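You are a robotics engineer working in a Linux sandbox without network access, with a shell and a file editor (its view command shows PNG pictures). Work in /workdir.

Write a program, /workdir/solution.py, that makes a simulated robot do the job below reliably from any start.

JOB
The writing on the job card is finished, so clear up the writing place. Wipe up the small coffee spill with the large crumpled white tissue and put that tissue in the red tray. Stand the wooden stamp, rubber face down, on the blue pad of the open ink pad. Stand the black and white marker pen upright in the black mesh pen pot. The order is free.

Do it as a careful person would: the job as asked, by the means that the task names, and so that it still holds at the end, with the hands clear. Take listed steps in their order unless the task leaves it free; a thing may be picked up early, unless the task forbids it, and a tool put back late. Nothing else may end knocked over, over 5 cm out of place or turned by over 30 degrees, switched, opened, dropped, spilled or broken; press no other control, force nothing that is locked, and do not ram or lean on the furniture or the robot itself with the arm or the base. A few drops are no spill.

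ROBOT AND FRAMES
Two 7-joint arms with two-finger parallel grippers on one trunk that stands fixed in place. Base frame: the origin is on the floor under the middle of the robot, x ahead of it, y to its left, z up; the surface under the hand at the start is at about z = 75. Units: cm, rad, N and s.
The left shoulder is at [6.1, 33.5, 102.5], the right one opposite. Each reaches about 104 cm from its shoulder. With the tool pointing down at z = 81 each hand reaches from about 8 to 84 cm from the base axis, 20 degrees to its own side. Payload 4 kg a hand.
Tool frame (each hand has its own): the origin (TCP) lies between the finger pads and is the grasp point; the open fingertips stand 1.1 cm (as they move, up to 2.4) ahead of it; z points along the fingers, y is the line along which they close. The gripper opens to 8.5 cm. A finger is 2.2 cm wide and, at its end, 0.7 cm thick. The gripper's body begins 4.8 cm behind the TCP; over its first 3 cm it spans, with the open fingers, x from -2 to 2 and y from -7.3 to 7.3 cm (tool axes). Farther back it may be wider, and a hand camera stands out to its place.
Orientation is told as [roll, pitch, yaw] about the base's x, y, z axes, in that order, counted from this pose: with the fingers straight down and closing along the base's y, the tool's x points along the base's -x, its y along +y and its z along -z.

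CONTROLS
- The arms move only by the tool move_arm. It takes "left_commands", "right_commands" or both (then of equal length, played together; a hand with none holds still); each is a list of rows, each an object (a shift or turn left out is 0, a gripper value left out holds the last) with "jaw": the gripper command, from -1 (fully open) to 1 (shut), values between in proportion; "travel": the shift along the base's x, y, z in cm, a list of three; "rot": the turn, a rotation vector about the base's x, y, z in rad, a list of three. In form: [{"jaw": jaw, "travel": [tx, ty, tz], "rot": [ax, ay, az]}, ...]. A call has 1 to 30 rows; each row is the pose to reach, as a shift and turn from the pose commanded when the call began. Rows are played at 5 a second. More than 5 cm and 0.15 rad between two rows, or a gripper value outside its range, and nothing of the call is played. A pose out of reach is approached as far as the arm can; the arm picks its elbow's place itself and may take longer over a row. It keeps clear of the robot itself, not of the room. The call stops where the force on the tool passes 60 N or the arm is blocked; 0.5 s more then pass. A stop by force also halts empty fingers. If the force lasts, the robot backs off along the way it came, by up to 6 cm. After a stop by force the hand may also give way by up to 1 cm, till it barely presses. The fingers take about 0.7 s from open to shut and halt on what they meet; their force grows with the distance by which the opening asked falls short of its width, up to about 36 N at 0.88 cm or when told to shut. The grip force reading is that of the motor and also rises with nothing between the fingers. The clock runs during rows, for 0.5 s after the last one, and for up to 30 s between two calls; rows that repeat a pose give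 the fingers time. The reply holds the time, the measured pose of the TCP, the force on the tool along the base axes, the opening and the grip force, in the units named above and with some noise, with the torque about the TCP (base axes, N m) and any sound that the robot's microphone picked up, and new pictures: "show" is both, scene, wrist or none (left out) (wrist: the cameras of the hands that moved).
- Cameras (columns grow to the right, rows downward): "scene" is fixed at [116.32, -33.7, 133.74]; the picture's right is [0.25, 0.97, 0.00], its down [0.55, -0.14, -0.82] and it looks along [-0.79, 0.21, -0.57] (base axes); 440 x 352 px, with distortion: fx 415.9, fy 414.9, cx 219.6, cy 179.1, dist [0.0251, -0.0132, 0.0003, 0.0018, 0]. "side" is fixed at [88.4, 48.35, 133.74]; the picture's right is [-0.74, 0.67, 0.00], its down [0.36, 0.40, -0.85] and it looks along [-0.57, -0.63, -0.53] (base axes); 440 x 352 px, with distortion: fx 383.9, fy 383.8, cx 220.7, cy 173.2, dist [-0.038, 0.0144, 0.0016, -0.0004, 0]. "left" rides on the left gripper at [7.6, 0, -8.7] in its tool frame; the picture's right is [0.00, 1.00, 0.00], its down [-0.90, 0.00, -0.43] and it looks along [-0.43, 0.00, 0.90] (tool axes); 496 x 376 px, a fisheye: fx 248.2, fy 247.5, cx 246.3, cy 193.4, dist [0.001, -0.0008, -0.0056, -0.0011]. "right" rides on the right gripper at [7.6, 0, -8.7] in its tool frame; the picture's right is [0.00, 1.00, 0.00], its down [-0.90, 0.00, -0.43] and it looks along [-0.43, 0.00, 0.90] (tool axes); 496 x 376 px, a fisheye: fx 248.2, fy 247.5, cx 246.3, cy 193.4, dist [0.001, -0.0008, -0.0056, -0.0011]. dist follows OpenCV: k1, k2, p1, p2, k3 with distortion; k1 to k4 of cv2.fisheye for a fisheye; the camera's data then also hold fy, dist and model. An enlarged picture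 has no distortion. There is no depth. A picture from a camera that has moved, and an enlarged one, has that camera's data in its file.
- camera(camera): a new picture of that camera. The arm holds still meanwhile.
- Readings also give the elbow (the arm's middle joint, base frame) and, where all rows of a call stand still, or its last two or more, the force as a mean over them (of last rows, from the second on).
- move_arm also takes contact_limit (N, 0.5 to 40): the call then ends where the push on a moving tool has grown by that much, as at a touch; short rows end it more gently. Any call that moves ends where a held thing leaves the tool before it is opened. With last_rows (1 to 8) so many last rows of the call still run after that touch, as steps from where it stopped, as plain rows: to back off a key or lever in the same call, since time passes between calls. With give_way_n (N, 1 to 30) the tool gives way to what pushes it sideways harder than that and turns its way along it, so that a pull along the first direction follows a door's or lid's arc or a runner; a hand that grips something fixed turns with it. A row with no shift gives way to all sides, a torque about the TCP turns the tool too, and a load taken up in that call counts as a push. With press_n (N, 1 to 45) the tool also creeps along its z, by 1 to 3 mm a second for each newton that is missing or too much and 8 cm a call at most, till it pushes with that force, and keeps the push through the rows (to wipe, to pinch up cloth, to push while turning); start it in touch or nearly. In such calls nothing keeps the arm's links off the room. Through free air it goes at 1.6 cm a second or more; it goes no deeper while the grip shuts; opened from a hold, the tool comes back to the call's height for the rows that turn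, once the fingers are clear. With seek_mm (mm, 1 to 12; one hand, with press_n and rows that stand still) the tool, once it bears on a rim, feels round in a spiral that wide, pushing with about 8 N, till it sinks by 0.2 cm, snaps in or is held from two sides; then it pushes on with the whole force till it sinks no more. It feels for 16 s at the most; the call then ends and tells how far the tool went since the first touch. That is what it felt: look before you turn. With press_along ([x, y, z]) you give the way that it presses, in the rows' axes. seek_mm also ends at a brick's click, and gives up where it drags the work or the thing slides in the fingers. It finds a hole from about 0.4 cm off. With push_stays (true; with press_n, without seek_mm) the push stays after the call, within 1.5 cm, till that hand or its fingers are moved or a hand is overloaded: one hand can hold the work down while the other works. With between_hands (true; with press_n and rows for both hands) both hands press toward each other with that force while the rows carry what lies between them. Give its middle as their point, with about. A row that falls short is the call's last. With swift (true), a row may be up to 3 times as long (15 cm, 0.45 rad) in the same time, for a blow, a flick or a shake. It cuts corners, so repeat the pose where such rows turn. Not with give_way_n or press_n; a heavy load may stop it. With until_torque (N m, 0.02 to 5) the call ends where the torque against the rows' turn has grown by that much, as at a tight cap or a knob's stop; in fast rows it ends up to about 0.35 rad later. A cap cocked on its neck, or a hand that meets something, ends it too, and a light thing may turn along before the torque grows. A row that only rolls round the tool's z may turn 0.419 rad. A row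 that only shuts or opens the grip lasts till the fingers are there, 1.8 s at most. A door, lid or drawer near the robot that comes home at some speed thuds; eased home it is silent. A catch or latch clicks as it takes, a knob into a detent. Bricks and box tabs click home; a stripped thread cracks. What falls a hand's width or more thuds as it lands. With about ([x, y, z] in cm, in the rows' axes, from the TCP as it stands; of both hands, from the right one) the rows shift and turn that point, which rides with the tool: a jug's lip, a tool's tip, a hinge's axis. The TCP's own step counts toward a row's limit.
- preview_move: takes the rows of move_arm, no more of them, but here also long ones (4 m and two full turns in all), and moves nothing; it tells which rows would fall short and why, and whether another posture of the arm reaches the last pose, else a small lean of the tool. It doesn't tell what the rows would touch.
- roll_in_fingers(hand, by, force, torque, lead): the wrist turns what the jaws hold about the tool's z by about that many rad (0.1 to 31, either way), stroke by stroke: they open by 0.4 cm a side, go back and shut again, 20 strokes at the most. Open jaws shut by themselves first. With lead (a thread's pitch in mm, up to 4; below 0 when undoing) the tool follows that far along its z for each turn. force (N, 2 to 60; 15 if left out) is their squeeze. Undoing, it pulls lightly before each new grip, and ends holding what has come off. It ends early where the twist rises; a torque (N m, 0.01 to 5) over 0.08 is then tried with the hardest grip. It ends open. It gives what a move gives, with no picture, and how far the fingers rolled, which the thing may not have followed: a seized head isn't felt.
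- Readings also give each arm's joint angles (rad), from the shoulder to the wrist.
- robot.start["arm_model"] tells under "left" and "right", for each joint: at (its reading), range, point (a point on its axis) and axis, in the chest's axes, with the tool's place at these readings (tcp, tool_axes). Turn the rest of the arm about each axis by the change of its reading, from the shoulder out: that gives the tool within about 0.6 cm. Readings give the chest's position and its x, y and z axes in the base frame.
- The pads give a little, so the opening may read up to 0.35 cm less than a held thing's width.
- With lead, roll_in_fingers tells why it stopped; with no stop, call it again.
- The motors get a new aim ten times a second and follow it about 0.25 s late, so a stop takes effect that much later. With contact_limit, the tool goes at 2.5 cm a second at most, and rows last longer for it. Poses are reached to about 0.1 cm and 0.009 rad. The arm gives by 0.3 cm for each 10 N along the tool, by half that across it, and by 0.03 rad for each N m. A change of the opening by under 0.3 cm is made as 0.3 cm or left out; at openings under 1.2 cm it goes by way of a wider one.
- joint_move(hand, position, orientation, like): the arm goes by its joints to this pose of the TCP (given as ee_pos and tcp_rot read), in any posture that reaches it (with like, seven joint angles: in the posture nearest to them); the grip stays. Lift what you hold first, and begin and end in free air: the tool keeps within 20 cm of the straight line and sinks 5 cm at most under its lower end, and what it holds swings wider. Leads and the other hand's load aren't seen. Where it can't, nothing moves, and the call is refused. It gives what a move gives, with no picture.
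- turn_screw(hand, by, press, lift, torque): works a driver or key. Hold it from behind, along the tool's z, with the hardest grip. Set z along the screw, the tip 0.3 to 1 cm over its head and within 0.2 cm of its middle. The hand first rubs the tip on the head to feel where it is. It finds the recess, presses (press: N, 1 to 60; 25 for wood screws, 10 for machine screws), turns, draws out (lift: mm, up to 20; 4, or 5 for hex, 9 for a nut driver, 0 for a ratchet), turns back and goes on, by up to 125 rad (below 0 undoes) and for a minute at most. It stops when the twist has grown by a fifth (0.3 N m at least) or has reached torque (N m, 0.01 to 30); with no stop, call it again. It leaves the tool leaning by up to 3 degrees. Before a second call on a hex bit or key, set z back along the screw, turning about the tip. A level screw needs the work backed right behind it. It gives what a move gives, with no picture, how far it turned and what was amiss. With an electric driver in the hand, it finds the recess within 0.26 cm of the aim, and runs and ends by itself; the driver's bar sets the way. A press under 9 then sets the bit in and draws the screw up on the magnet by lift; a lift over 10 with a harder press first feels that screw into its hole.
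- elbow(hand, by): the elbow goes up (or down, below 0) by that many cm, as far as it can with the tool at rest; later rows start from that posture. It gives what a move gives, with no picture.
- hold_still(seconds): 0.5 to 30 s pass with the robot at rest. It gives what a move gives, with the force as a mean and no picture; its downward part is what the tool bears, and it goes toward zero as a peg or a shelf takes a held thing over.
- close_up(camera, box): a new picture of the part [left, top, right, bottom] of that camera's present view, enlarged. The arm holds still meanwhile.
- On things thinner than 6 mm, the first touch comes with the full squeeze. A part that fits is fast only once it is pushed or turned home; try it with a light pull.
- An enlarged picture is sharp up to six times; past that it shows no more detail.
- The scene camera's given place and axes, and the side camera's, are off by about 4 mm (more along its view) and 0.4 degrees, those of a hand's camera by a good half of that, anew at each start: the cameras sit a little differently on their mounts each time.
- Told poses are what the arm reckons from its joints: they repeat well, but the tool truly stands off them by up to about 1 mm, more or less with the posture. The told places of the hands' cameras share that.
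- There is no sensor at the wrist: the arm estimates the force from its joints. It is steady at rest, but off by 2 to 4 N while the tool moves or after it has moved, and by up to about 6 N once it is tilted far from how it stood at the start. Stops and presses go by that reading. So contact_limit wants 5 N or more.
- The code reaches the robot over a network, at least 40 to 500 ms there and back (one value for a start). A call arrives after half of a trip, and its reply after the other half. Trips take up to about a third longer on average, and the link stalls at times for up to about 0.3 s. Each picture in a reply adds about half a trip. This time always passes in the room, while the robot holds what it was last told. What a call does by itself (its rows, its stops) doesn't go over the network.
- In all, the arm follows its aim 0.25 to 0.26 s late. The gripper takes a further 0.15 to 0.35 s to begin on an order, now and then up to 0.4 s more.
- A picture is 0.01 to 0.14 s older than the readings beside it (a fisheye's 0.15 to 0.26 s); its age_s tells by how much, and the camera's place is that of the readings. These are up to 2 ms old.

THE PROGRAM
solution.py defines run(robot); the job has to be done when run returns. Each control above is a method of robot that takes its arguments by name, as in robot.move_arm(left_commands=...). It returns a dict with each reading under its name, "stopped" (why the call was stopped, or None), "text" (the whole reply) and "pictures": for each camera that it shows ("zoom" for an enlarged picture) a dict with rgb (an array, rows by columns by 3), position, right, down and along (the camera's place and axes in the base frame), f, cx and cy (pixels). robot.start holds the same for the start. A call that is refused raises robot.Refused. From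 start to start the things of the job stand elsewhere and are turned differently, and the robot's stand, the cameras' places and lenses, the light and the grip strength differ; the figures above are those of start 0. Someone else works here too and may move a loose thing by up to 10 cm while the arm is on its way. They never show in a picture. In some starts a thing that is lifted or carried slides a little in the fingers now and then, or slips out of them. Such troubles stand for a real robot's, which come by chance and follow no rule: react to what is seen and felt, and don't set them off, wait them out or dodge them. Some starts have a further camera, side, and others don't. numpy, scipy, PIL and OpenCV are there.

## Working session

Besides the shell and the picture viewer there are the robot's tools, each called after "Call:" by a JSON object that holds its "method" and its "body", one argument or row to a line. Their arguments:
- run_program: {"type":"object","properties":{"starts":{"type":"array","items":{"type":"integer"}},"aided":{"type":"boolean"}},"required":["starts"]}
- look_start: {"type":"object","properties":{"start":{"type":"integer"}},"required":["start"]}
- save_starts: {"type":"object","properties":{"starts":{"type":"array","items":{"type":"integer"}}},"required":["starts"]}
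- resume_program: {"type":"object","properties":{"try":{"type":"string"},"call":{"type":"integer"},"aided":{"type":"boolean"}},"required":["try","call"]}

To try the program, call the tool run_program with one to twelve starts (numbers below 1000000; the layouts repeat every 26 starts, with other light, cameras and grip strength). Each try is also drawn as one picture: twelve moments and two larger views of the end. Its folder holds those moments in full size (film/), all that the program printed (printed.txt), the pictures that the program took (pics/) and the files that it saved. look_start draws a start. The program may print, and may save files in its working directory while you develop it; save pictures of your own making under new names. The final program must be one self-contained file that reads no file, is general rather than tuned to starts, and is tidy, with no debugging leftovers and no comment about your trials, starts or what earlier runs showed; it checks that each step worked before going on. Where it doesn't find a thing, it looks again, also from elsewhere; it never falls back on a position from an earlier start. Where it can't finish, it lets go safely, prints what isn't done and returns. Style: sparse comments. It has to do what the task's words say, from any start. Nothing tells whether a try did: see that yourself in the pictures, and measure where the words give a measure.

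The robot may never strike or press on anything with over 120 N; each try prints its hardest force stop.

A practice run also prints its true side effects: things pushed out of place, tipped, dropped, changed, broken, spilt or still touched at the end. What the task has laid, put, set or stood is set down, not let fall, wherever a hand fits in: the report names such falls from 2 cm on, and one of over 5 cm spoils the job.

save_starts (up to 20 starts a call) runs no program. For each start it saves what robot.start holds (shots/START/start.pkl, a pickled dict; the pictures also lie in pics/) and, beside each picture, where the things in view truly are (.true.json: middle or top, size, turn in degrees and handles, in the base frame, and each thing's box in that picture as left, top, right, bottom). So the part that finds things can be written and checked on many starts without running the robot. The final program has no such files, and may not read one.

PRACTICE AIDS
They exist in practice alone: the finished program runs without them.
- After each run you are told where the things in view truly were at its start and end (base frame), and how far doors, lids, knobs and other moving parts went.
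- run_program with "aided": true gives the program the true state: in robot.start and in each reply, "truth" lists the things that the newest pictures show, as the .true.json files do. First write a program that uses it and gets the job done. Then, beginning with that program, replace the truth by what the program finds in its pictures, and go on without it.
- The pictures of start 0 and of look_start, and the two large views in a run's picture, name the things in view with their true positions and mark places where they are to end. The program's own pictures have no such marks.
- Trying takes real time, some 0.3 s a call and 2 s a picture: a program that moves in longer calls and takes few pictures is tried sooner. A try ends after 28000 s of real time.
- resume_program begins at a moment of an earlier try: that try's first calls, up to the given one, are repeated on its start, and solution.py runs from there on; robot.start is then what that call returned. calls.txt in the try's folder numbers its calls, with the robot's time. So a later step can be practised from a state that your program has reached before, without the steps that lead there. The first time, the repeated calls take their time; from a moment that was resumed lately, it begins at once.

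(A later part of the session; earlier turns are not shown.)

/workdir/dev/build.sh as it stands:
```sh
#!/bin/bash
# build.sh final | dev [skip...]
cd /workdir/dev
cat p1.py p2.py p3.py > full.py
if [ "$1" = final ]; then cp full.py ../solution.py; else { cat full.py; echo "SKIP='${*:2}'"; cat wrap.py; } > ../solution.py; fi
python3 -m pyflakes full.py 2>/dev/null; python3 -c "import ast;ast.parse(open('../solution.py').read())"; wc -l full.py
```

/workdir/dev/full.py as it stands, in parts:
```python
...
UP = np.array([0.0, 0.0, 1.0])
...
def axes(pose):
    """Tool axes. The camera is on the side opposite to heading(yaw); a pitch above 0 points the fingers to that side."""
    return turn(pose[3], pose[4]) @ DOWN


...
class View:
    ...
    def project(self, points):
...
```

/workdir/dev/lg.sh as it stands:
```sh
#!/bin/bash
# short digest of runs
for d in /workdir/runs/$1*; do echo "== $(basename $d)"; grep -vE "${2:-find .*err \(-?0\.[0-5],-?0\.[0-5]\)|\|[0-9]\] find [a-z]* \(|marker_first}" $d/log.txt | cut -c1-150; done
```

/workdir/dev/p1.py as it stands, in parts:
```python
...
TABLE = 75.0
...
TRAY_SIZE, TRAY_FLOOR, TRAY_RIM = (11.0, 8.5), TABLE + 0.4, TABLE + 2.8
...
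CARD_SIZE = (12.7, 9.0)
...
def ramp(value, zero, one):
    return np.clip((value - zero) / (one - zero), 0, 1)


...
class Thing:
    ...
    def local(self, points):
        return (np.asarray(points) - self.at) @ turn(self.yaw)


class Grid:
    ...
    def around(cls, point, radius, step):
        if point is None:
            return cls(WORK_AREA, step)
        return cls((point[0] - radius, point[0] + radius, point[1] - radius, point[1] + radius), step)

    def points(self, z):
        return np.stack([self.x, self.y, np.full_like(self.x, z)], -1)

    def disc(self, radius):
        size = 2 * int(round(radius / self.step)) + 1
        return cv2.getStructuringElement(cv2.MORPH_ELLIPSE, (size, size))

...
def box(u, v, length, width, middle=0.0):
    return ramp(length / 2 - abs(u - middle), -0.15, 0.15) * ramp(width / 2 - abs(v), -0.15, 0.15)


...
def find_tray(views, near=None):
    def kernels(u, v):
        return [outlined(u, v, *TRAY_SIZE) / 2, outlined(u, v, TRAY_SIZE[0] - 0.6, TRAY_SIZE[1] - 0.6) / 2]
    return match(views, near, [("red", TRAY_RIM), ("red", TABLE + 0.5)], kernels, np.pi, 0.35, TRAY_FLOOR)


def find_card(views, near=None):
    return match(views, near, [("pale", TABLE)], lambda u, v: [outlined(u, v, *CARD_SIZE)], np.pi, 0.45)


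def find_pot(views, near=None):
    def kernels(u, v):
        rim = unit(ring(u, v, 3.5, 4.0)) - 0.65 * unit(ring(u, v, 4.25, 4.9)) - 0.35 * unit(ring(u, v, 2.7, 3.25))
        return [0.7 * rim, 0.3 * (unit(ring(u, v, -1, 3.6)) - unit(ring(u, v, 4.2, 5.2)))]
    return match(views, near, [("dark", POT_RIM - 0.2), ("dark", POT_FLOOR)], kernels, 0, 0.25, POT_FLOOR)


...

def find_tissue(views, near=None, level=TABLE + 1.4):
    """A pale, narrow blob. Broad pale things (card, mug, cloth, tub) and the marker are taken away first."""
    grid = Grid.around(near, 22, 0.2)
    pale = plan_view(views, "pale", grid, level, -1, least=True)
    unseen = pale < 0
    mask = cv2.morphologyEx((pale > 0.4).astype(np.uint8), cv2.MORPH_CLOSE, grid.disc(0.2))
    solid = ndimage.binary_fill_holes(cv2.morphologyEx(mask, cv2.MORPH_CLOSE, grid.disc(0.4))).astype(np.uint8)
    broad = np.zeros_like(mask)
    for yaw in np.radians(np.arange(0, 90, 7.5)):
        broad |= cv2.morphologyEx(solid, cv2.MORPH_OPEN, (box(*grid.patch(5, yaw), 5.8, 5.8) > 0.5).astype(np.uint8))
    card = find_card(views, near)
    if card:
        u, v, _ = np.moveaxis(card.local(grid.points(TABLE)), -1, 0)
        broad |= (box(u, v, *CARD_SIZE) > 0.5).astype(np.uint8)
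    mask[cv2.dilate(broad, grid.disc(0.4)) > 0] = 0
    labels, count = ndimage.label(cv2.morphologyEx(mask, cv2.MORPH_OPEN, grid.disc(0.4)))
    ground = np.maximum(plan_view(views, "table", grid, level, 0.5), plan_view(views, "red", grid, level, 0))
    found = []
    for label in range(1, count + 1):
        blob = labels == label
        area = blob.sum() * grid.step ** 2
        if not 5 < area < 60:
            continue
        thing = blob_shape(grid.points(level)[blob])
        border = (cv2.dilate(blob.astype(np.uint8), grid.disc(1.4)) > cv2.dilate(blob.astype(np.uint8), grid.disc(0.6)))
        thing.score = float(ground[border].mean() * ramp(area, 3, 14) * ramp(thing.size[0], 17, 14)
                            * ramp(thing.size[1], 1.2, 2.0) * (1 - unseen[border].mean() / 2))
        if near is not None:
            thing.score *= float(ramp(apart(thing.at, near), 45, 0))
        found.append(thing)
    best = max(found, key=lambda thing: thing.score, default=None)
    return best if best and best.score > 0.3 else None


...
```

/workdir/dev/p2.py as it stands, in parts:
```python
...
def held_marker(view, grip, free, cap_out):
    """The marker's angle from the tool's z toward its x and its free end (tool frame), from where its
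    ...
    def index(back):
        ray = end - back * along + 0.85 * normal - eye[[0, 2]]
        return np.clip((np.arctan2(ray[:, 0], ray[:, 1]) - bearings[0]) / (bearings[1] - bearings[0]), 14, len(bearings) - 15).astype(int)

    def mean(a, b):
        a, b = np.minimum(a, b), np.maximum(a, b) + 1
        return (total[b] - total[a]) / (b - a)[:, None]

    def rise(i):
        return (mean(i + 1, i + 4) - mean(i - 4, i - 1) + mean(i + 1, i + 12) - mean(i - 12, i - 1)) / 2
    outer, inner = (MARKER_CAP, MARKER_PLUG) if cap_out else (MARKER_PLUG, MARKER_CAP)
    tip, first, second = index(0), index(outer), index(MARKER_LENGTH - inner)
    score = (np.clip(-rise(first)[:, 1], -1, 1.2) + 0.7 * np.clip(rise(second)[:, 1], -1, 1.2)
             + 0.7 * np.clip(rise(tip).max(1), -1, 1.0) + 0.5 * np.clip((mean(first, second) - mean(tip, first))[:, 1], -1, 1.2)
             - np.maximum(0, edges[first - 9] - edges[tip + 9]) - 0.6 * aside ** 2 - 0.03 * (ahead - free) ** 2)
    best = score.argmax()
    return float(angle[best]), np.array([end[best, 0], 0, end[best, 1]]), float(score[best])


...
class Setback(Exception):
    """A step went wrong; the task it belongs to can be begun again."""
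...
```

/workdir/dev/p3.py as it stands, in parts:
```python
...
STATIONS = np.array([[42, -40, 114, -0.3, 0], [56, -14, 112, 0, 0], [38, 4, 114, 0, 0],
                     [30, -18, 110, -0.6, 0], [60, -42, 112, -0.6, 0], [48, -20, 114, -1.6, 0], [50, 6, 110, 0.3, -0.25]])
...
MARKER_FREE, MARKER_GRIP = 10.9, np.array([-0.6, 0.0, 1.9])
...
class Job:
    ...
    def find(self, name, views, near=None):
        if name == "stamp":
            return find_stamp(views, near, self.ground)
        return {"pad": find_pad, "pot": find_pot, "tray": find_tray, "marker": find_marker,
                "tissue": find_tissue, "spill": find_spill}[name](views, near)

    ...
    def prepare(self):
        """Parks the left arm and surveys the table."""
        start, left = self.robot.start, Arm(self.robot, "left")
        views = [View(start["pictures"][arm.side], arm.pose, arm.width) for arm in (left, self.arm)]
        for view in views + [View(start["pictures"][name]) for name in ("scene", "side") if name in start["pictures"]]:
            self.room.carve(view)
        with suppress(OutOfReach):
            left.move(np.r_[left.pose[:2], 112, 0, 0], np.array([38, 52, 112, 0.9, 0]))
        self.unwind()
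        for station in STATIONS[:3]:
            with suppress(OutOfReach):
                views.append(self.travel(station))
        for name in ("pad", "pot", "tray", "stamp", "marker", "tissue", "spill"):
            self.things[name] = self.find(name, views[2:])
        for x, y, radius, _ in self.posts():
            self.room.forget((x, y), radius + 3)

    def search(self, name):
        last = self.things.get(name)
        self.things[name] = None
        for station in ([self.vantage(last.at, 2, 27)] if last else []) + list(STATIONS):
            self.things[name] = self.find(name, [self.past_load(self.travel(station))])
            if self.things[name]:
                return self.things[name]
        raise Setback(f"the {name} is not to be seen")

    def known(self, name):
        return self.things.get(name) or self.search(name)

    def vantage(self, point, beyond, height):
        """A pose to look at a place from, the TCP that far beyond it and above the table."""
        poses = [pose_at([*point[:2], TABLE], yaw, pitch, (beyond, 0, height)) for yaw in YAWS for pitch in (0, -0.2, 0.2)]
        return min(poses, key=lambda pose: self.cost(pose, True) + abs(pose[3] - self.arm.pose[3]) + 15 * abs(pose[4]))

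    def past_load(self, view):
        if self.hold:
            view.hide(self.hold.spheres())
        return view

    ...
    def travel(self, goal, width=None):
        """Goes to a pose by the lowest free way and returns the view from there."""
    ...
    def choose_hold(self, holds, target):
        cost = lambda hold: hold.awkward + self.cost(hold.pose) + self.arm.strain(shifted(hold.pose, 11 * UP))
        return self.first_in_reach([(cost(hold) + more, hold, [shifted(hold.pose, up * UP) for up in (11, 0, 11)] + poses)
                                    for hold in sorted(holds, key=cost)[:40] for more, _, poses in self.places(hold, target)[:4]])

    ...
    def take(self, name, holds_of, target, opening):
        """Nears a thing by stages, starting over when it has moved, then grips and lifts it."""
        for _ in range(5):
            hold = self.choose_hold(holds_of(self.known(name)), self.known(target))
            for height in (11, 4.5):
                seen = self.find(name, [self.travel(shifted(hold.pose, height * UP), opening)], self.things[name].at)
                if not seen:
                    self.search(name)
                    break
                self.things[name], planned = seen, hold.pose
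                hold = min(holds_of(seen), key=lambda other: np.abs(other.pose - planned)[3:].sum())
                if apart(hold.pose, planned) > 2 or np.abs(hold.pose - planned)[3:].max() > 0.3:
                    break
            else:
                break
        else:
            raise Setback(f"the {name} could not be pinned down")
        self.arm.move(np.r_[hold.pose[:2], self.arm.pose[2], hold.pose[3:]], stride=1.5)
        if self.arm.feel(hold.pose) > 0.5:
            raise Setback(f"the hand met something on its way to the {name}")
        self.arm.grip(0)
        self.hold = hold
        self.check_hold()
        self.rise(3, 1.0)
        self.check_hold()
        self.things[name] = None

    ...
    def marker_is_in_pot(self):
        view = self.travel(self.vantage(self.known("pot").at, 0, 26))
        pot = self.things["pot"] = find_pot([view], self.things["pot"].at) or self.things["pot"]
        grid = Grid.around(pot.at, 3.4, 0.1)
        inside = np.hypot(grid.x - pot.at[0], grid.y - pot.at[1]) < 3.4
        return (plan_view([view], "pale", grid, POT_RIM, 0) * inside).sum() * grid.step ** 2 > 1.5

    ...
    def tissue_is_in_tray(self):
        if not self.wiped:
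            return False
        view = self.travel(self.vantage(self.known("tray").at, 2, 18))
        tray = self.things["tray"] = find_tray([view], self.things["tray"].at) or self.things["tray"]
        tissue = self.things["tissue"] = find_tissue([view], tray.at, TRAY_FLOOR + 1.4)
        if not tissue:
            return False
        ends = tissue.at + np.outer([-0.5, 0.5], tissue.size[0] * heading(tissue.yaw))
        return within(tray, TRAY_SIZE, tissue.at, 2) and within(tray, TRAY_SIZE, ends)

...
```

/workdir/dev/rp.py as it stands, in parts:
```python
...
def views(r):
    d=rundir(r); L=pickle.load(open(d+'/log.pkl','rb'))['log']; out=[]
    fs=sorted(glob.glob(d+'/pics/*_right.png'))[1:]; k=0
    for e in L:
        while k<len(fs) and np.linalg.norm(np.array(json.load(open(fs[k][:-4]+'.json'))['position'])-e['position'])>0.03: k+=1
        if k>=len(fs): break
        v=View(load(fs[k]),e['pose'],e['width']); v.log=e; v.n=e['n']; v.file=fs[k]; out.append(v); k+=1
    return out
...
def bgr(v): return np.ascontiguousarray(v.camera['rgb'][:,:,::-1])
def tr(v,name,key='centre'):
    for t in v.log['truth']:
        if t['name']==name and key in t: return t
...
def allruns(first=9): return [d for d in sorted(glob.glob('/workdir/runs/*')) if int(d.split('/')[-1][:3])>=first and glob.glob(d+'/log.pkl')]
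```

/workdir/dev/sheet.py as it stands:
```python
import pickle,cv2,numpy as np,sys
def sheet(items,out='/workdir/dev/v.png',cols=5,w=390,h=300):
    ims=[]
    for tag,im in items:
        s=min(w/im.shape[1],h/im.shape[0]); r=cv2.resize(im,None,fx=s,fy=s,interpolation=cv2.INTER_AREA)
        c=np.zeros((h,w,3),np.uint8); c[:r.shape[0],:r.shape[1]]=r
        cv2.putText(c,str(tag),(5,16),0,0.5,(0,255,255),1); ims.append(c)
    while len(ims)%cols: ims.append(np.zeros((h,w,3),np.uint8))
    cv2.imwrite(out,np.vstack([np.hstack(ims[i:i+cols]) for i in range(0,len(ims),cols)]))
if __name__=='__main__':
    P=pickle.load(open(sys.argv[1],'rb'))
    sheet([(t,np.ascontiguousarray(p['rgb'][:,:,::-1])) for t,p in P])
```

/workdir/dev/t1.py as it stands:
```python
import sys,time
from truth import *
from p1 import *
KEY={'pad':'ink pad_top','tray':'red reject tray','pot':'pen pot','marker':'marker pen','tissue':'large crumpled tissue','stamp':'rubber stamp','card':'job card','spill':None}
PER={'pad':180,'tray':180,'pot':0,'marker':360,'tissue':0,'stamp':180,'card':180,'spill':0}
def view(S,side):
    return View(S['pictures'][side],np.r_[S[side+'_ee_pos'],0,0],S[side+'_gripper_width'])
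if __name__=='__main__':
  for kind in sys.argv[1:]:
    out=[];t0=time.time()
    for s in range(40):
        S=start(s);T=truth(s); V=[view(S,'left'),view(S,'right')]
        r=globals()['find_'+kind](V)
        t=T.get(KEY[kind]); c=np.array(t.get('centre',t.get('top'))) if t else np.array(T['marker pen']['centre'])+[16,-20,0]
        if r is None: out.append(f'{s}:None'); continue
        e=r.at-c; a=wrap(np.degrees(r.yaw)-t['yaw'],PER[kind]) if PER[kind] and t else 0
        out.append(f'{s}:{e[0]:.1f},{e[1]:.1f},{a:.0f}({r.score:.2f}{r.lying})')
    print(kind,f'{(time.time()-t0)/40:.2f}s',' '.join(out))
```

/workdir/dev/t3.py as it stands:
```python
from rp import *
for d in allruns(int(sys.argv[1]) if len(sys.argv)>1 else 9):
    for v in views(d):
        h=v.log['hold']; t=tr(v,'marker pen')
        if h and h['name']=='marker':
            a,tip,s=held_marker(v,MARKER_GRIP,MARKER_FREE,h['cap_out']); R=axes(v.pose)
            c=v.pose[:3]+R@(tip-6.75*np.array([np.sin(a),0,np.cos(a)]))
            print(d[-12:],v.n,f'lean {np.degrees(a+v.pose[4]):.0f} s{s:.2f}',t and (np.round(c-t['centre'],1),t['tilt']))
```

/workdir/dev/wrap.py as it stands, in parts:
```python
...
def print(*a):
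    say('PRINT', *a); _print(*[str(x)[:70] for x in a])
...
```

```bash
/workdir/dev/lg.sh 013 'zzz'
```

```text
== 013_start3
[28|6] find pad (36.4,-24.9,76.4) y92 s0.92   err (0.2,0.1) -0d
[28|6] find pot (43.4,-44.4,75.4) y0 s0.35   
[28|6] find tray (59.8,-41.4,75.4) y77 s0.64   
[28|6] find stamp (38.4,-8.0,81.4) y137 s0.86   err (0.2,-0.0) 0d
[28|6] find marker (50.0,11.2,75.9) y90 s0.76   err (-0.0,0.2) 0d
[28|6] find tissue (60.6,3.1,76.4) y172 s0.87  (10.2,2.6) err (0.5,-0.0)
[28|6] find spill (68.2,-9.8,75.0) y0 s0.98   
[28|6] CHECK marker_first False {'centre': [50.0, 11.0, 75.9], 'tilt': 0, 'yaw': 90.0}
[28|7] plan 3.4 (61,3,78)(-188,0) (68,-10,78)(-180,0)
[36|8] find tissue (61.5,2.7,76.4) y167 s0.88  (7.8,2.7) err (1.4,-0.4)
[38|9] find tissue (58.2,4.5,76.4) y154 s0.47  (14.9,5.1) err (-1.9,1.4)
[38|10] plan 3.6 (58,4,78)(-26,0) (68,-10,78)(-180,0)
[43|11] find tissue (60.5,3.1,76.4) y167 s0.92  (10.8,2.6) err (0.4,0.0)
[43|12] plan 3.5 (61,3,78)(-193,0) (68,-10,78)(-180,0)
[49|13] find tissue (61.0,2.8,76.4) y169 s0.91  (8.6,2.6) err (0.9,-0.3)
[51|14] find tissue (57.9,4.5,76.4) y155 s0.40  (15.2,4.9) err (-2.2,1.4)
[51|15] plan 3.6 (58,5,78)(-25,0) (68,-10,78)(-180,0)
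[56|16] find tissue (60.5,3.1,76.4) y167 s0.92  (10.7,2.7) err (0.4,0.0)
[56|17] plan 3.5 (61,3,78)(-193,0) (68,-10,78)(-180,0)
[62|18] find tissue (61.1,2.8,76.4) y168 s0.90  (8.4,2.6) err (1.0,-0.3)
[64|19] find tissue (58.0,4.5,76.4) y155 s0.42  (15.1,4.9) err (-2.1,1.4)
[64|19] PRINT Setback: the tissue could not be pinned down
[66|22] plan 3.6 (58,4,78)(-25,0) (68,-10,78)(-180,0)
[72|23] find tissue (60.5,3.1,76.4) y167 s0.92  (10.7,2.6) err (0.4,0.0)
[72|24] plan 3.5 (60,3,78)(-193,0) (68,-10,78)(-180,0)
[77|25] find tissue (61.1,2.8,76.4) y168 s0.90  (8.4,2.6) err (1.0,-0.3)
[79|26] find tissue (58.0,4.5,76.4) y154 s0.42  (15.1,5.0) err (-2.1,1.4)
[79|27] plan 3.6 (58,5,78)(-26,0) (68,-10,78)(-180,0)
[85|28] find tissue (60.6,3.1,76.4) y167 s0.92  (10.8,2.7) err (0.5,0.0)
[85|29] plan 3.5 (61,3,78)(-193,0) (68,-10,78)(-180,0)
[90|30] find tissue (60.1,3.0,76.4) y169 s0.92  (10.3,2.6) err (0.0,-0.1)
[92|31] find tissue (74.1,10.9,76.4) y66 s0.32  (7.0,4.8) err (14.0,7.8)
[92|32]   preview: right hand would fall short: row 3, 4, 5, 6, 7, 8, 9, 10, 11 (row 3: joint 4 at its end (1 is at the shoulder); short by 0.8 cm and
[92|33]   preview: right hand would fall short: row 3, 4, 5, 6, 7, 8, 9 (row 3: joint 4 at its end (1 is at the shoulder); short by 0.8 cm and 0.14 ra
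[92|34]   preview: right hand would fall short: row 3, 4, 5, 6, 7, 8, 9, 10, 11 (row 3: joint 4 at its end (1 is at the shoulder); short by 0.8 cm and
[92|35]   preview: right hand would fall short: row 3, 4, 5, 6, 7, 8, 9, 10, 11 (row 3: joint 4 at its end (1 is at the shoulder); short by 0.8 cm and
[92|36]   preview: right hand would fall short: row 1, 2, 3, 4, 5 (row 1: joint 4 at its end (1 is at the shoulder); short by 0.9 cm and 0.052 rad; an
[92|37]   preview: right hand would fall short: row 1, 2, 3, 4, 5 (row 1: joint 4 at its end (1 is at the shoulder); short by 0.9 cm and 0.052 rad; an
[92|38]   preview: right hand would fall short: row 2, 3, 4, 5, 6 (row 2: joint 4 at its end (1 is at the shoulder); short by 3.8 cm and 0.349 rad; an
[92|39]   preview: right hand would fall short: row 1, 2, 3, 4, 5, 6 (row 1: joint 4 at its end (1 is at the shoulder); short by 0.9 cm and 0.052 rad;
[92|40]   preview: right hand would fall short: row 1, 2, 3, 4, 5, 6, 8, 9 (row 1: joint 4 at its end (1 is at the shoulder); short by 0.9 cm and 0.05
[92|41]   preview: right hand would fall short: row 2, 3, 4, 5, 6 (row 2: joint 4 at its end (1 is at the shoulder); short by 3.8 cm and 0.349 rad; an
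[92|42]   preview: right hand would fall short: row 2, 3, 4, 5, 6 (row 2: joint 4 at its end (1 is at the shoulder); short by 3.8 cm and 0.349 rad; an
[92|43]   preview: right hand would fall short: row 2, 3, 4, 5, 6 (row 2: joint 4 at its end (1 is at the shoulder); short by 3.8 cm and 0.349 rad; an
[92|44]   preview: right hand would fall short: row 1, 2, 3, 4, 5 (row 1: joint 4 at its end (1 is at the shoulder); short by 0.9 cm and 0.052 rad; an
[92|45]   preview: right hand would fall short: row 1, 2, 3, 4, 5 (row 1: joint 4 at its end (1 is at the shoulder); short by 0.9 cm and 0.052 rad; an
[92|46]   preview: right hand would fall short: row 1, 2, 3, 4, 5, 6 (row 1: joint 4 at its end (1 is at the shoulder); short by 0.9 cm and 0.052 rad;
[92|47]   preview: right hand would fall short: row 1, 2, 3, 4, 5, 6 (row 1: joint 4 at its end (1 is at the shoulder); short by 0.9 cm and 0.052 rad;
[92|47] PRINT Setback: no pose for the next step is in reach
[106|51]   preview: right hand would fall short: row 3, 4, 5, 6, 7, 8 (row 3: joint 7 at its end (1 is at the shoulder); short by 14.9 cm and 0.262 ra
[106|52]   preview: right hand would fall short: row 3, 4, 5, 6 (row 3: joint 7 at its end (1 is at the shoulder); short by 14.9 cm and 0.262 rad; ano
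[106|53]   preview: right hand would fall short: row 3, 4, 5, 6, 7, 8 (row 3: joint 7 at its end (1 is at the shoulder); short by 14.9 cm and 0.262 ra
[106|54]   preview: right hand would fall short: row 3, 4, 5, 6, 7, 8 (row 3: joint 7 at its end (1 is at the shoulder); short by 14.9 cm and 0.262 ra
[106|55]   preview: right hand would fall short: row 3, 4, 5, 6 (row 3: joint 4 at its end (1 is at the shoulder); short by 13.1 cm and 0.332 rad; ano
[106|56]   preview: right hand would fall short: row 3, 4, 5, 6 (row 3: joint 4 at its end (1 is at the shoulder); short by 13.1 cm and 0.332 rad; ano
[106|57]   preview: right hand would fall short: row 3, 4, 5, 6 (row 3: joint 4 at its end (1 is at the shoulder); short by 13.1 cm and 0.279 rad; ano
[106|58]   preview: right hand would fall short: row 3, 4, 5, 6 (row 3: joint 4 at its end (1 is at the shoulder); short by 13.1 cm and 0.332 rad; ano
[106|59]   preview: right hand would fall short: row 3, 4, 5, 6, 7, 9, 10 (row 3: joint 4 at its end (1 is at the shoulder); short by 13.1 cm and 0.33
[106|60]   preview: right hand would fall short: row 3, 4, 5, 6 (row 3: joint 4 at its end (1 is at the shoulder); short by 13.1 cm and 0.279 rad; ano
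[106|61]   preview: right hand would fall short: row 3, 4, 5, 6 (row 3: joint 4 at its end (1 is at the shoulder); short by 13.1 cm and 0.279 rad; ano
[106|62]   preview: right hand would fall short: row 3, 4, 5, 6 (row 3: joint 4 at its end (1 is at the shoulder); short by 13.1 cm and 0.279 rad; ano
[106|63]   preview: right hand would fall short: row 3, 4, 5, 6 (row 3: joint 4 at its end (1 is at the shoulder); short by 13.1 cm and 0.401 rad; ano
[106|64]   preview: right hand would fall short: row 3, 4, 5, 6 (row 3: joint 4 at its end (1 is at the shoulder); short by 13.1 cm and 0.401 rad; ano
[106|65]   preview: right hand would fall short: row 3, 4, 5, 6, 7 (row 3: joint 4 at its end (1 is at the shoulder); short by 13.1 cm and 0.401 rad; 
[106|66]   preview: right hand would fall short: row 3, 4, 5, 6, 7 (row 3: joint 4 at its end (1 is at the shoulder); short by 13.1 cm and 0.401 rad; 
[106|66] PRINT Setback: no pose for the next step is in reach
[110|70]   preview: right hand would fall short: row 3, 4, 5, 6, 7, 8 (row 3: joint 7 at its end (1 is at the shoulder); short by 14.9 cm and 0.262 ra
[110|71]   preview: right hand would fall short: row 3, 4, 5, 6 (row 3: joint 7 at its end (1 is at the shoulder); short by 14.9 cm and 0.262 rad; ano
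[110|72]   preview: right hand would fall short: row 3, 4, 5, 6, 7, 8 (row 3: joint 7 at its end (1 is at the shoulder); short by 14.9 cm and 0.262 ra
[110|73]   preview: right hand would fall short: row 3, 4, 5, 6, 7, 8 (row 3: joint 7 at its end (1 is at the shoulder); short by 14.9 cm and 0.262 ra
[110|74]   preview: right hand would fall short: row 3, 4, 5, 6 (row 3: joint 4 at its end (1 is at the shoulder); short by 13.1 cm and 0.332 rad; ano
[110|75]   preview: right hand would fall short: row 3, 4, 5, 6 (row 3: joint 4 at its end (1 is at the shoulder); short by 13.1 cm and 0.332 rad; ano
[110|76]   preview: right hand would fall short: row 3, 4, 5, 6 (row 3: joint 4 at its end (1 is at the shoulder); short by 13.1 cm and 0.279 rad; ano
[110|77]   preview: right hand would fall short: row 3, 4, 5, 6, 7 (row 3: joint 4 at its end (1 is at the shoulder); short by 13.1 cm and 0.332 rad; 
[110|78]   preview: right hand would fall short: row 3, 4, 5, 6, 7, 9, 10 (row 3: joint 4 at its end (1 is at the shoulder); short by 13.1 cm and 0.33
[110|79]   preview: right hand would fall short: row 3, 4, 5, 6 (row 3: joint 4 at its end (1 is at the shoulder); short by 13.1 cm and 0.279 rad; ano
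[110|80]   preview: right hand would fall short: row 3, 4, 5, 6 (row 3: joint 4 at its end (1 is at the shoulder); short by 13.1 cm and 0.279 rad; ano
[110|81]   preview: right hand would fall short: row 3, 4, 5, 6 (row 3: joint 4 at its end (1 is at the shoulder); short by 13.1 cm and 0.279 rad; ano
[110|82]   preview: right hand would fall short: row 3, 4, 5, 6 (row 3: joint 4 at its end (1 is at the shoulder); short by 13.1 cm and 0.401 rad; ano
[110|83]   preview: right hand would fall short: row 3, 4, 5, 6 (row 3: joint 4 at its end (1 is at the shoulder); short by 13.1 cm and 0.401 rad; ano
[110|84]   preview: right hand would fall short: row 3, 4, 5, 6, 7 (row 3: joint 4 at its end (1 is at the shoulder); short by 13.1 cm and 0.401 rad; 
[110|85]   preview: right hand would fall short: row 3, 4, 5, 6, 7 (row 3: joint 4 at its end (1 is at the shoulder); short by 13.1 cm and 0.401 rad; 
[110|85] PRINT Setback: no pose for the next step is in reach
[114|89]   preview: right hand would fall short: row 3, 4, 5, 6, 7, 8 (row 3: joint 7 at its end (1 is at the shoulder); short by 14.9 cm and 0.262 ra
[114|90]   preview: right hand would fall short: row 3, 4, 5, 6 (row 3: joint 7 at its end (1 is at the shoulder); short by 14.9 cm and 0.262 rad; ano
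[114|91]   preview: right hand would fall short: row 3, 4, 5, 6, 7, 8 (row 3: joint 7 at its end (1 is at the shoulder); short by 14.9 cm and 0.262 ra
[114|92]   preview: right hand would fall short: row 3, 4, 5, 6, 7, 8 (row 3: joint 7 at its end (1 is at the shoulder); short by 14.9 cm and 0.262 ra
[114|93]   preview: right hand would fall short: row 3, 4, 5, 6 (row 3: joint 4 at its end (1 is at the shoulder); short by 13.1 cm and 0.332 rad; ano
[114|94]   preview: right hand would fall short: row 3, 4, 5, 6 (row 3: joint 4 at its end (1 is at the shoulder); short by 13.1 cm and 0.332 rad; ano
[114|95]   preview: right hand would fall short: row 3, 4, 5, 6 (row 3: joint 4 at its end (1 is at the shoulder); short by 13.1 cm and 0.279 rad; ano
[114|96]   preview: right hand would fall short: row 3, 4, 5, 6, 7 (row 3: joint 4 at its end (1 is at the shoulder); short by 13.1 cm and 0.332 rad; 
[114|97]   preview: right hand would fall short: row 3, 4, 5, 6, 7, 9, 10 (row 3: joint 4 at its end (1 is at the shoulder); short by 13.1 cm and 0.33
[114|98]   preview: right hand would fall short: row 3, 4, 5, 6 (row 3: joint 4 at its end (1 is at the shoulder); short by 13.1 cm and 0.279 rad; ano
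[114|99]   preview: right hand would fall short: row 3, 4, 5, 6 (row 3: joint 4 at its end (1 is at the shoulder); short by 13.1 cm and 0.279 rad; ano
[114|100]   preview: right hand would fall short: row 3, 4, 5, 6 (row 3: joint 4 at its end (1 is at the shoulder); short by 13.1 cm and 0.279 rad; an
[114|101]   preview: right hand would fall short: row 3, 4, 5, 6 (row 3: joint 4 at its end (1 is at the shoulder); short by 13.1 cm and 0.401 rad; an
[114|102]   preview: right hand would fall short: row 3, 4, 5, 6 (row 3: joint 4 at its end (1 is at the shoulder); short by 13.1 cm and 0.401 rad; an
[114|103]   preview: right hand would fall short: row 3, 4, 5, 6, 7 (row 3: joint 4 at its end (1 is at the shoulder); short by 13.1 cm and 0.401 rad;
[114|104]   preview: right hand would fall short: row 3, 4, 5, 6, 7 (row 3: joint 4 at its end (1 is at the shoulder); short by 13.1 cm and 0.401 rad;
[114|104] PRINT Setback: no pose for the next step is in reach
[118|108]   preview: right hand would fall short: row 3, 4, 5, 6, 7, 8 (row 3: joint 7 at its end (1 is at the shoulder); short by 14.9 cm and 0.262 r
[118|109]   preview: right hand would fall short: row 3, 4, 5, 6 (row 3: joint 7 at its end (1 is at the shoulder); short by 14.9 cm and 0.262 rad; an
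[118|110]   preview: right hand would fall short: row 3, 4, 5, 6, 7, 8 (row 3: joint 7 at its end (1 is at the shoulder); short by 14.9 cm and 0.262 r
[118|111]   preview: right hand would fall short: row 3, 4, 5, 6, 7, 8 (row 3: joint 7 at its end (1 is at the shoulder); short by 14.9 cm and 0.262 r
[118|112]   preview: right hand would fall short: row 3, 4, 5, 6 (row 3: joint 4 at its end (1 is at the shoulder); short by 13.1 cm and 0.332 rad; an
[118|113]   preview: right hand would fall short: row 3, 4, 5, 6 (row 3: joint 4 at its end (1 is at the shoulder); short by 13.1 cm and 0.332 rad; an
[118|114]   preview: right hand would fall short: row 3, 4, 5, 6 (row 3: joint 4 at its end (1 is at the shoulder); short by 13.1 cm and 0.279 rad; an
[118|115]   preview: right hand would fall short: row 3, 4, 5, 6, 7 (row 3: joint 4 at its end (1 is at the shoulder); short by 13.1 cm and 0.332 rad;
[118|116]   preview: right hand would fall short: row 3, 4, 5, 6, 7, 9, 10 (row 3: joint 4 at its end (1 is at the shoulder); short by 13.1 cm and 0.3
[118|117]   preview: right hand would fall short: row 3, 4, 5, 6 (row 3: joint 4 at its end (1 is at the shoulder); short by 13.1 cm and 0.279 rad; an
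[118|118]   preview: right hand would fall short: row 3, 4, 5, 6 (row 3: joint 4 at its end (1 is at the shoulder); short by 13.1 cm and 0.279 rad; an
[118|119]   preview: right hand would fall short: row 3, 4, 5, 6 (row 3: joint 4 at its end (1 is at the shoulder); short by 13.1 cm and 0.279 rad; an
[118|120]   preview: right hand would fall short: row 3, 4, 5, 6 (row 3: joint 4 at its end (1 is at the shoulder); short by 13.1 cm and 0.401 rad; an
[118|121]   preview: right hand would fall short: row 3, 4, 5, 6 (row 3: joint 4 at its end (1 is at the shoulder); short by 13.1 cm and 0.401 rad; an
[118|122]   preview: right hand would fall short: row 3, 4, 5, 6, 7 (row 3: joint 4 at its end (1 is at the shoulder); short by 13.1 cm and 0.401 rad;
[118|123]   preview: right hand would fall short: row 3, 4, 5, 6, 7 (row 3: joint 4 at its end (1 is at the shoulder); short by 13.1 cm and 0.401 rad;
[118|123] PRINT Setback: no pose for the next step is in reach
[122|126] PRINT Not done: the tissue is not in the tray; the spill is not wiped up
```

```bash
cd /workdir/dev; sed -i "s/if name == 'preview_move' and 'fall short' in r\['text'\]: say('  preview:', r\['text'\]\[:150\].replace('\\\\n', ' '))/if name == 'preview_move' and 'fall short' in r['text']: say('  preview:', r['text'].split('(', 1)[1][:60])/" wrap.py; grep -n "preview:" wrap.py | cut -c1-160
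cat > lg.sh <<'E'
#!/bin/bash
for d in /workdir/runs/$1*; do echo "== $(basename $d) previews failed: $(grep -c preview: $d/log.txt)"; grep -v preview: $d/log.txt | grep -vE "${2:-find .*err \(-?0\.[0-5],-?0\.[0-5]\)|\|[0-9]\] find [a-z]* \(|marker_first False|plan [0-9]\.|grip [0-9]}" | cut -c1-130 | head -${3:-40}; done
E
python3 - <<'E'
from rp import *
import matplotlib; 
E
python3 - <<'E'
from rp import *
items=[]
v=[v for v in views('12_2') if v.n==30][0]
a,tip,s=held_marker(v,MARKER_GRIP,MARKER_FREE,True); R=axes(v.pose); im=cv2.resize(bgr(v),None,fx=3,fy=3)
t=tr(v,'marker pen'); c=np.array(t['centre'])
al=np.array([np.sin(a),0,np.cos(a)]); no=np.array([np.cos(a),0,-np.sin(a)])
for b in (0,4.9,12.65):
    p=(v.project(v.pose[:3]+R@(tip-b*al+0.85*no))+.5)*3; cv2.line(im,(int(p[0])-90,int(p[1])),(int(p[0])-30,int(p[1])),(0,0,255),2)
    p=(v.project(c+(b-6.75)*UP+[0,0.85,0])+.5)*3; cv2.line(im,(int(p[0])+30,int(p[1])),(int(p[0])+90,int(p[1])),(0,255,0),2)
items.append(('m',im[100:1000,450:1050]))
V={v.n:v for v in views('13_3')}
for n in (8,9,31):
    im=bgr(V[n]); im[V[n].clear==0,2]//=2; im[V[n].maps['pale']>0.4,0]//=3; items.append((n,im))
sheet(items,cols=4,w=490,h=560)
E
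```

```text
42:            if name == 'preview_move' and 'fall short' in r['text']: say('  preview:', r['text'].split('(', 1)[1][:60])Traceback (most recent call last):
  File "<stdin>", line 2, in <module>
ModuleNotFoundError: No module named 'matplotlib'
```

View /workdir/dev/v.png

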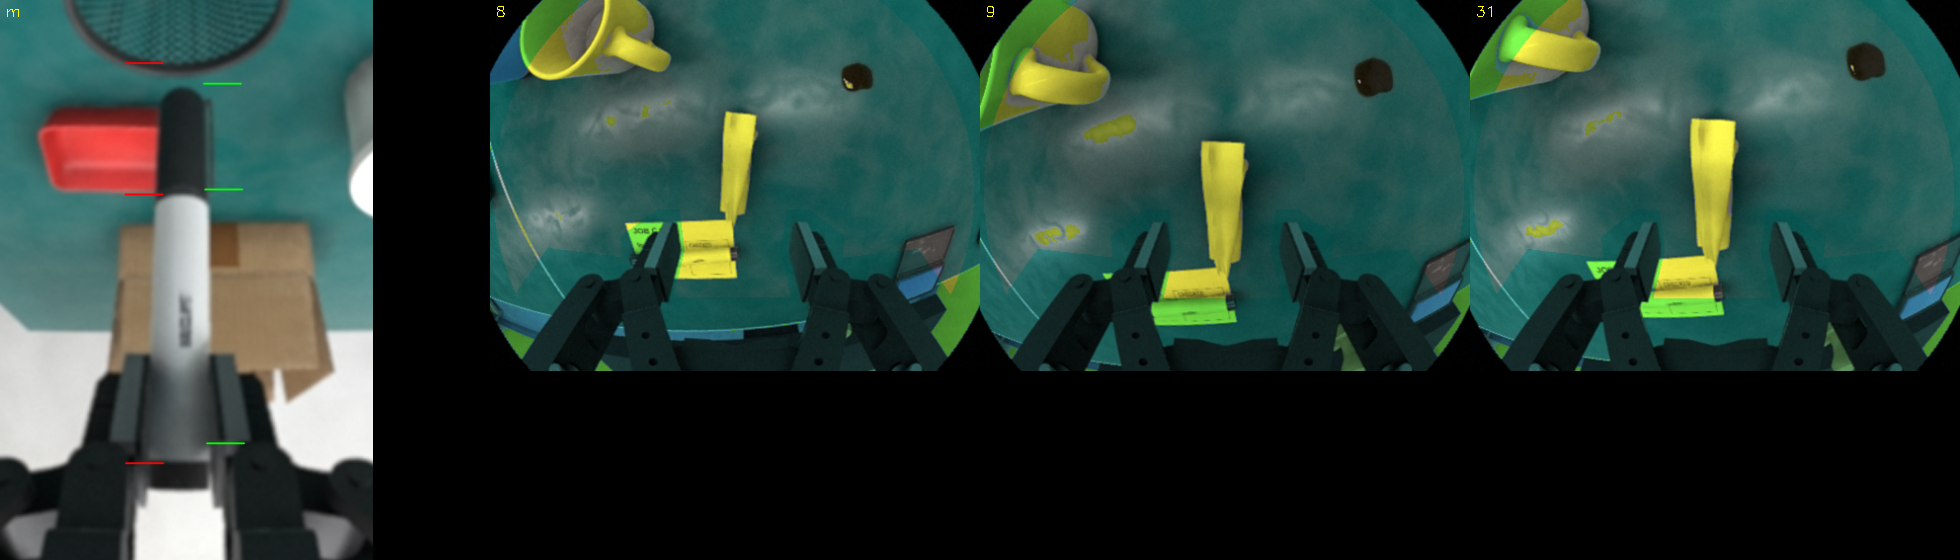

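```bash
cd /workdir/dev; python3 - <<'E'
p=open('p2.py').read()
p=p.replace("edges[first - 9] - edges[tip + 9]","edges[tip - 9] - edges[first + 9]")
open('p2.py','w').write(p)
p=open('p1.py').read()
p=p.replace("def find_tissue(views, near=None, level=TABLE + 1.4):","def find_tissue(views, near=None, card=None):")
p=p.replace('''    grid = Grid.around(near, 22, 0.2)
    pale''','''    grid, level = Grid.around(near, 22, 0.2), TABLE + 1.4
    pale''')
p=p.replace('''    card = find_card(views, near)
    if card:
        u, v, _ = np.moveaxis(card.local(grid.points(TABLE)), -1, 0)
        broad |= (box(u, v, *CARD_SIZE) > 0.5).astype(np.uint8)
    mask[cv2.dilate(broad, grid.disc(0.4)) > 0] = 0
''','''    mask[cv2.dilate(broad, grid.disc(0.4)) > 0] = 0
    if card:
        eye = views[-1].camera["position"]
        behind = eye + (grid.points(level) - eye) * (eye[2] - TABLE) / (eye[2] - level)
        u, v, _ = np.moveaxis(card.local(behind), -1, 0)
        mask[box(u, v, CARD_SIZE[0] + 1, CARD_SIZE[1] + 1) > 0.5] = 0
''')
p=p.replace("* ramp(thing.size[1], 1.2, 2.0) * (1 - unseen[border].mean() / 2))","* ramp(thing.size[1], 1.2, 2.0) * ramp(thing.size[1], 9, 3.5) * (1 - unseen[border].mean()))")
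p=p.replace("best.score > 0.3 else None","best.score > 0.4 else None")
open('p1.py','w').write(p)
p=open('p3.py').read()
p=p.replace('''        return {"pad": find_pad, "pot": find_pot, "tray": find_tray, "marker": find_marker,
                "tissue": find_tissue, "spill": find_spill}[name](views, near)''','''        if name == "tissue":
            return find_tissue(views, near, self.things.get("card"))
        return {"pad": find_pad, "pot": find_pot, "tray": find_tray, "card": find_card,
                "marker": find_marker, "spill": find_spill}[name](views, near)''')
p=p.replace('for name in ("pad", "pot", "tray", "stamp"','for name in ("pad", "pot", "tray", "card", "stamp"')
a=p.index("    def search(self"); b=p.index("    def known(self")
p=p[:a]+'''    def search(self, name):
        """Looks where the thing was last seen, then all over the table."""
        last, views = self.things.pop(name, None), []
        if last:
            self.things[name] = self.find(name, [self.past_load(self.travel(self.vantage(last.at, 2, 27)))], last.at)
        for station in STATIONS:
            if self.things.get(name):
                break
            with suppress(OutOfReach):
                views.append(self.past_load(self.travel(station)))
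            if len(views) > 1:
                self.things[name] = self.find(name, views[-2:])
        if not self.things.get(name):
            raise Setback(f"the {name} is not to be seen")
        return self.things[name]

'''+p[b:]
p=p.replace('''        for _ in range(5):
            hold = self.choose_hold(holds_of(self.known(name)), self.known(target))
''','''        for _ in range(5):
            target_place, thing = self.known(target), self.known(name)
            self.things[name] = None
            hold = self.choose_hold(holds_of(thing), target_place)
            self.things[name] = thing
''')
p=p.replace('find_tissue([view], tray.at, TRAY_FLOOR + 1.4)','self.find("tissue", [view], tray.at)').replace('find_tray([view], self.things["tray"].at)','self.find("tray", [view], self.things["tray"].at)').replace('find_pot([view], self.things["pot"].at)','self.find("pot", [view], self.things["pot"].at)')
open('p3.py','w').write(p)
p=open('t1.py').read()
p=p.replace("r=globals()['find_'+kind](V)","r=globals()['find_'+kind](V) if kind!='tissue' else find_tissue(V,None,find_card(V))")
open('t1.py','w').write(p)
E
python3 t3.py; python3 t1.py tissue; python3 - <<'E'
from rp import *
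for d in allruns():
    V=views(d)
    if len(V)<3: continue
    card=find_card(V[:3]); t=[tr(v,'large crumpled tissue') for v in V if tr(v,'large crumpled tissue')]
    if not t: continue
    c=np.array(t[0]['centre']); f=lambda r: r and f"{r.at[0]-c[0]:.1f},{r.at[1]-c[1]:.1f},y{np.degrees(r.yaw):.0f},L{r.size[0]:.0f}({r.score:.2f})"
    print(d[-10:],f(find_tissue(V[:3],None,card)),*([f(find_tissue([v],c,card)) for v in V[3:12]] if '013' in d else []))
E
```

```text
s/009_start0 116 lean -3 s2.35 (array([-0.1,  0.2,  0.2]), 90)
s/010_start9 29 lean -2 s2.56 (array([-0.2,  0.3,  0.4]), 90)
s/012_start2 30 lean -2 s1.91 (array([-0.2,  0.4,  0.4]), 90)
/012_start24 43 lean -1 s2.48 (array([-0.1,  0.2,  0.3]), 89)
s/012_start7 30 lean -2 s2.37 (array([-0.1,  0.3, -0.1]), 90)
tissue 0.45s 0:-0.2,-0.1,0(0.78) 1:0.6,-0.3,0(0.78) 2:0.4,0.3,0(0.81) 3:0.1,0.0,0(0.69) 4:0.7,-0.1,0(0.77) 5:0.3,-0.0,0(0.77) 6:0.5,0.2,0(0.79) 7:0.4,-0.2,0(0.84) 8:0.3,-0.0,0(0.91) 9:-0.1,-0.1,0(0.95) 10:0.3,-0.2,0(0.86) 11:-0.5,-0.5,0(0.95) 12:None 13:-0.1,-0.3,0(0.93) 14:0.8,0.2,0(0.61) 15:0.1,0.1,0(0.94) 16:0.4,-0.3,0(0.77) 17:0.4,0.1,0(0.74) 18:0.2,-0.0,0(0.78) 19:1.1,-0.1,0(0.80) 20:0.9,0.0,0(0.65) 21:0.5,-0.2,0(0.82) 22:-0.3,-0.0,0(0.75) 23:0.3,-0.4,0(0.78) 24:-0.5,-0.3,0(0.91) 25:0.4,-0.2,0(0.77) 26:0.4,-0.2,0(0.79) 27:-1.6,0.4,0(0.67) 28:0.5,0.1,0(0.79) 29:-0.1,-0.3,0(0.92) 30:0.1,-0.1,0(0.87) 31:0.4,0.2,0(0.83) 32:0.1,0.0,0(0.79) 33:0.2,0.1,0(0.84) 34:-0.1,0.1,0(0.86) 35:0.5,-0.2,0(0.85) 36:-1.1,0.2,0(0.54) 37:-0.3,-0.1,0(0.77) 38:0.6,-0.0,0(0.79) 39:0.4,-0.3,0(0.80)
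009_start0 0.1,0.1,y173,L10(0.85)
010_start9 0.2,-0.4,y173,L10(0.87)
012_start2 0.3,0.1,y174,L11(0.84)
12_start24 0.2,0.5,y173,L10(0.89)
012_start7 -0.1,-0.1,y172,L10(0.91)
013_start3 0.5,-0.0,y172,L10(0.87) 0.3,-0.2,y168,L10(0.94) 0.5,-0.2,y169,L9(0.93) 0.4,0.0,y167,L11(0.97) 0.3,-0.2,y169,L10(0.94) 0.5,-0.2,y168,L9(0.93) 0.4,0.0,y167,L11(0.98) 0.3,-0.2,y169,L10(0.94) 0.5,-0.2,y168,L9(0.93) 0.4,0.0,y167,L11(0.98)
```

```bash
cd /workdir/dev; ./build.sh dev rigid
```

```text
1128 full.py
```

Call:
{"method": "run_program", "body": {
  "starts": [3],
  "aided": true
}}

```text
start 3: the program ran to its end; ended at 323 s after 107 calls; force stops 1, the hardest at 60 N; side effects: used tissue is still touched; picture: runs/014_start3/film.png
truly, at the start (base frame, cm): large crumpled tissue middle [60.1, 3.1, 76.3], its own corners [[65.7, 2.7, 77.1], [62.2, 1.9, 75.4], [55.2, 4.5, 75.0], [54.9, 4.5, 77.1]], 29% lying open; reject tray top [59.7, -41.5, 75.4], turned 77.0 degrees; rubber stamp middle [38.2, -8.0, 78.9], turned -43.0 degrees; ink pad top [36.2, -25.0, 76.4], turned -88.0 degrees; marker pen middle [50.0, 11.0, 75.9], turned 90.0 degrees; pen pot top [43.2, -44.5, 75.4], turned -154.0 degrees; job card middle [50.0, 11.0, 75.0], turned -94.0 degrees; pen pot middle [43.2, -44.5, 79.9], turned -154.0 degrees; packing carton right flap middle [67.3, -56.4, 86.3], turned to 5.0 degrees (shut -90.0, open 60.0); red reject tray middle [59.7, -41.5, 76.4], turned 77.0 degrees; packing carton back flap middle [57.5, -70.6, 86.8], turned to 4.0 degrees (shut -90.0, open 60.0); mug middle [74.0, 11.0, 79.7], turned -130.0 degrees; ink pad middle [39.8, -24.9, 75.8], turned -88.0 degrees; flask cup middle [79.0, 25.0, 98.2], turned 90.0 degrees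; vacuum flask middle [79.0, 25.0, 87.6], turned 90.0 degrees; white tub lid middle [80.0, -35.0, 82.9], turned 90.0 degrees
truly, at the end (base frame, cm): large crumpled tissue middle [60.3, -0.1, 82.6], its own corners [[64.6, -0.7, 80.9], [61.0, -1.2, 82.9], [58.7, -0.2, 81.8], [58.2, 0.3, 81.2]], 14% lying open; reject tray top [59.7, -41.5, 75.4], turned 77.0 degrees; rubber stamp middle [38.2, -8.0, 78.9], turned -43.0 degrees; ink pad top [36.2, -25.0, 76.4], turned -88.0 degrees; marker pen middle [50.0, 11.0, 75.9], turned 90.0 degrees; pen pot top [43.2, -44.5, 75.4], turned -154.0 degrees; job card middle [50.0, 11.0, 75.0], turned -94.0 degrees; mug middle [74.0, 11.0, 79.7], turned -130.0 degrees; vacuum flask middle [79.0, 25.0, 87.6], turned 90.0 degrees; flask cup middle [79.0, 25.0, 98.2], turned 90.0 degrees; wiping cloth middle [91.8, -4.8, 75.1], its own corners [[104.3, -14.6, 75.1], [101.8, 7.0, 75.1], [80.0, 4.6, 75.1], [82.4, -17.0, 75.1]], 100% lying open; ink pad middle [39.8, -24.9, 75.8], turned -88.0 degrees; clear clip base middle [64.6, 43.1, 75.7], turned 179.0 degrees; white tub lid middle [80.0, -35.0, 82.9], turned 90.0 degrees; white parts tub middle [80.0, -35.0, 79.0], turned 90.0 degrees; clear clip base middle [67.6, 44.2, 75.7], turned -53.0 degrees
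truly, parts that move: packing carton right flap turns from -90 (shut) to 60 (open) degrees: 5 at the start, 5 to 5 on the way, 5 at the end; packing carton back flap turns from -90 (shut) to 60 (open) degrees: 4 at the start, 4 to 4 on the way, 4 at the end; packing carton front flap turns from -90 (shut) to 60 (open) degrees: 6 at the start, 6 to 6 on the way, 6 at the end
Setback: stopped in row 29 (right hand): the force on the tool passed its limit
Setback: the tray could not be pinned down
Setback: the tray could not be pinned down
Setback: the tray could not be pinned down
Setback: the tray could not be pinned down
Setback: the tray could not be pinned down
Not done: the tissue is not in the tray
```

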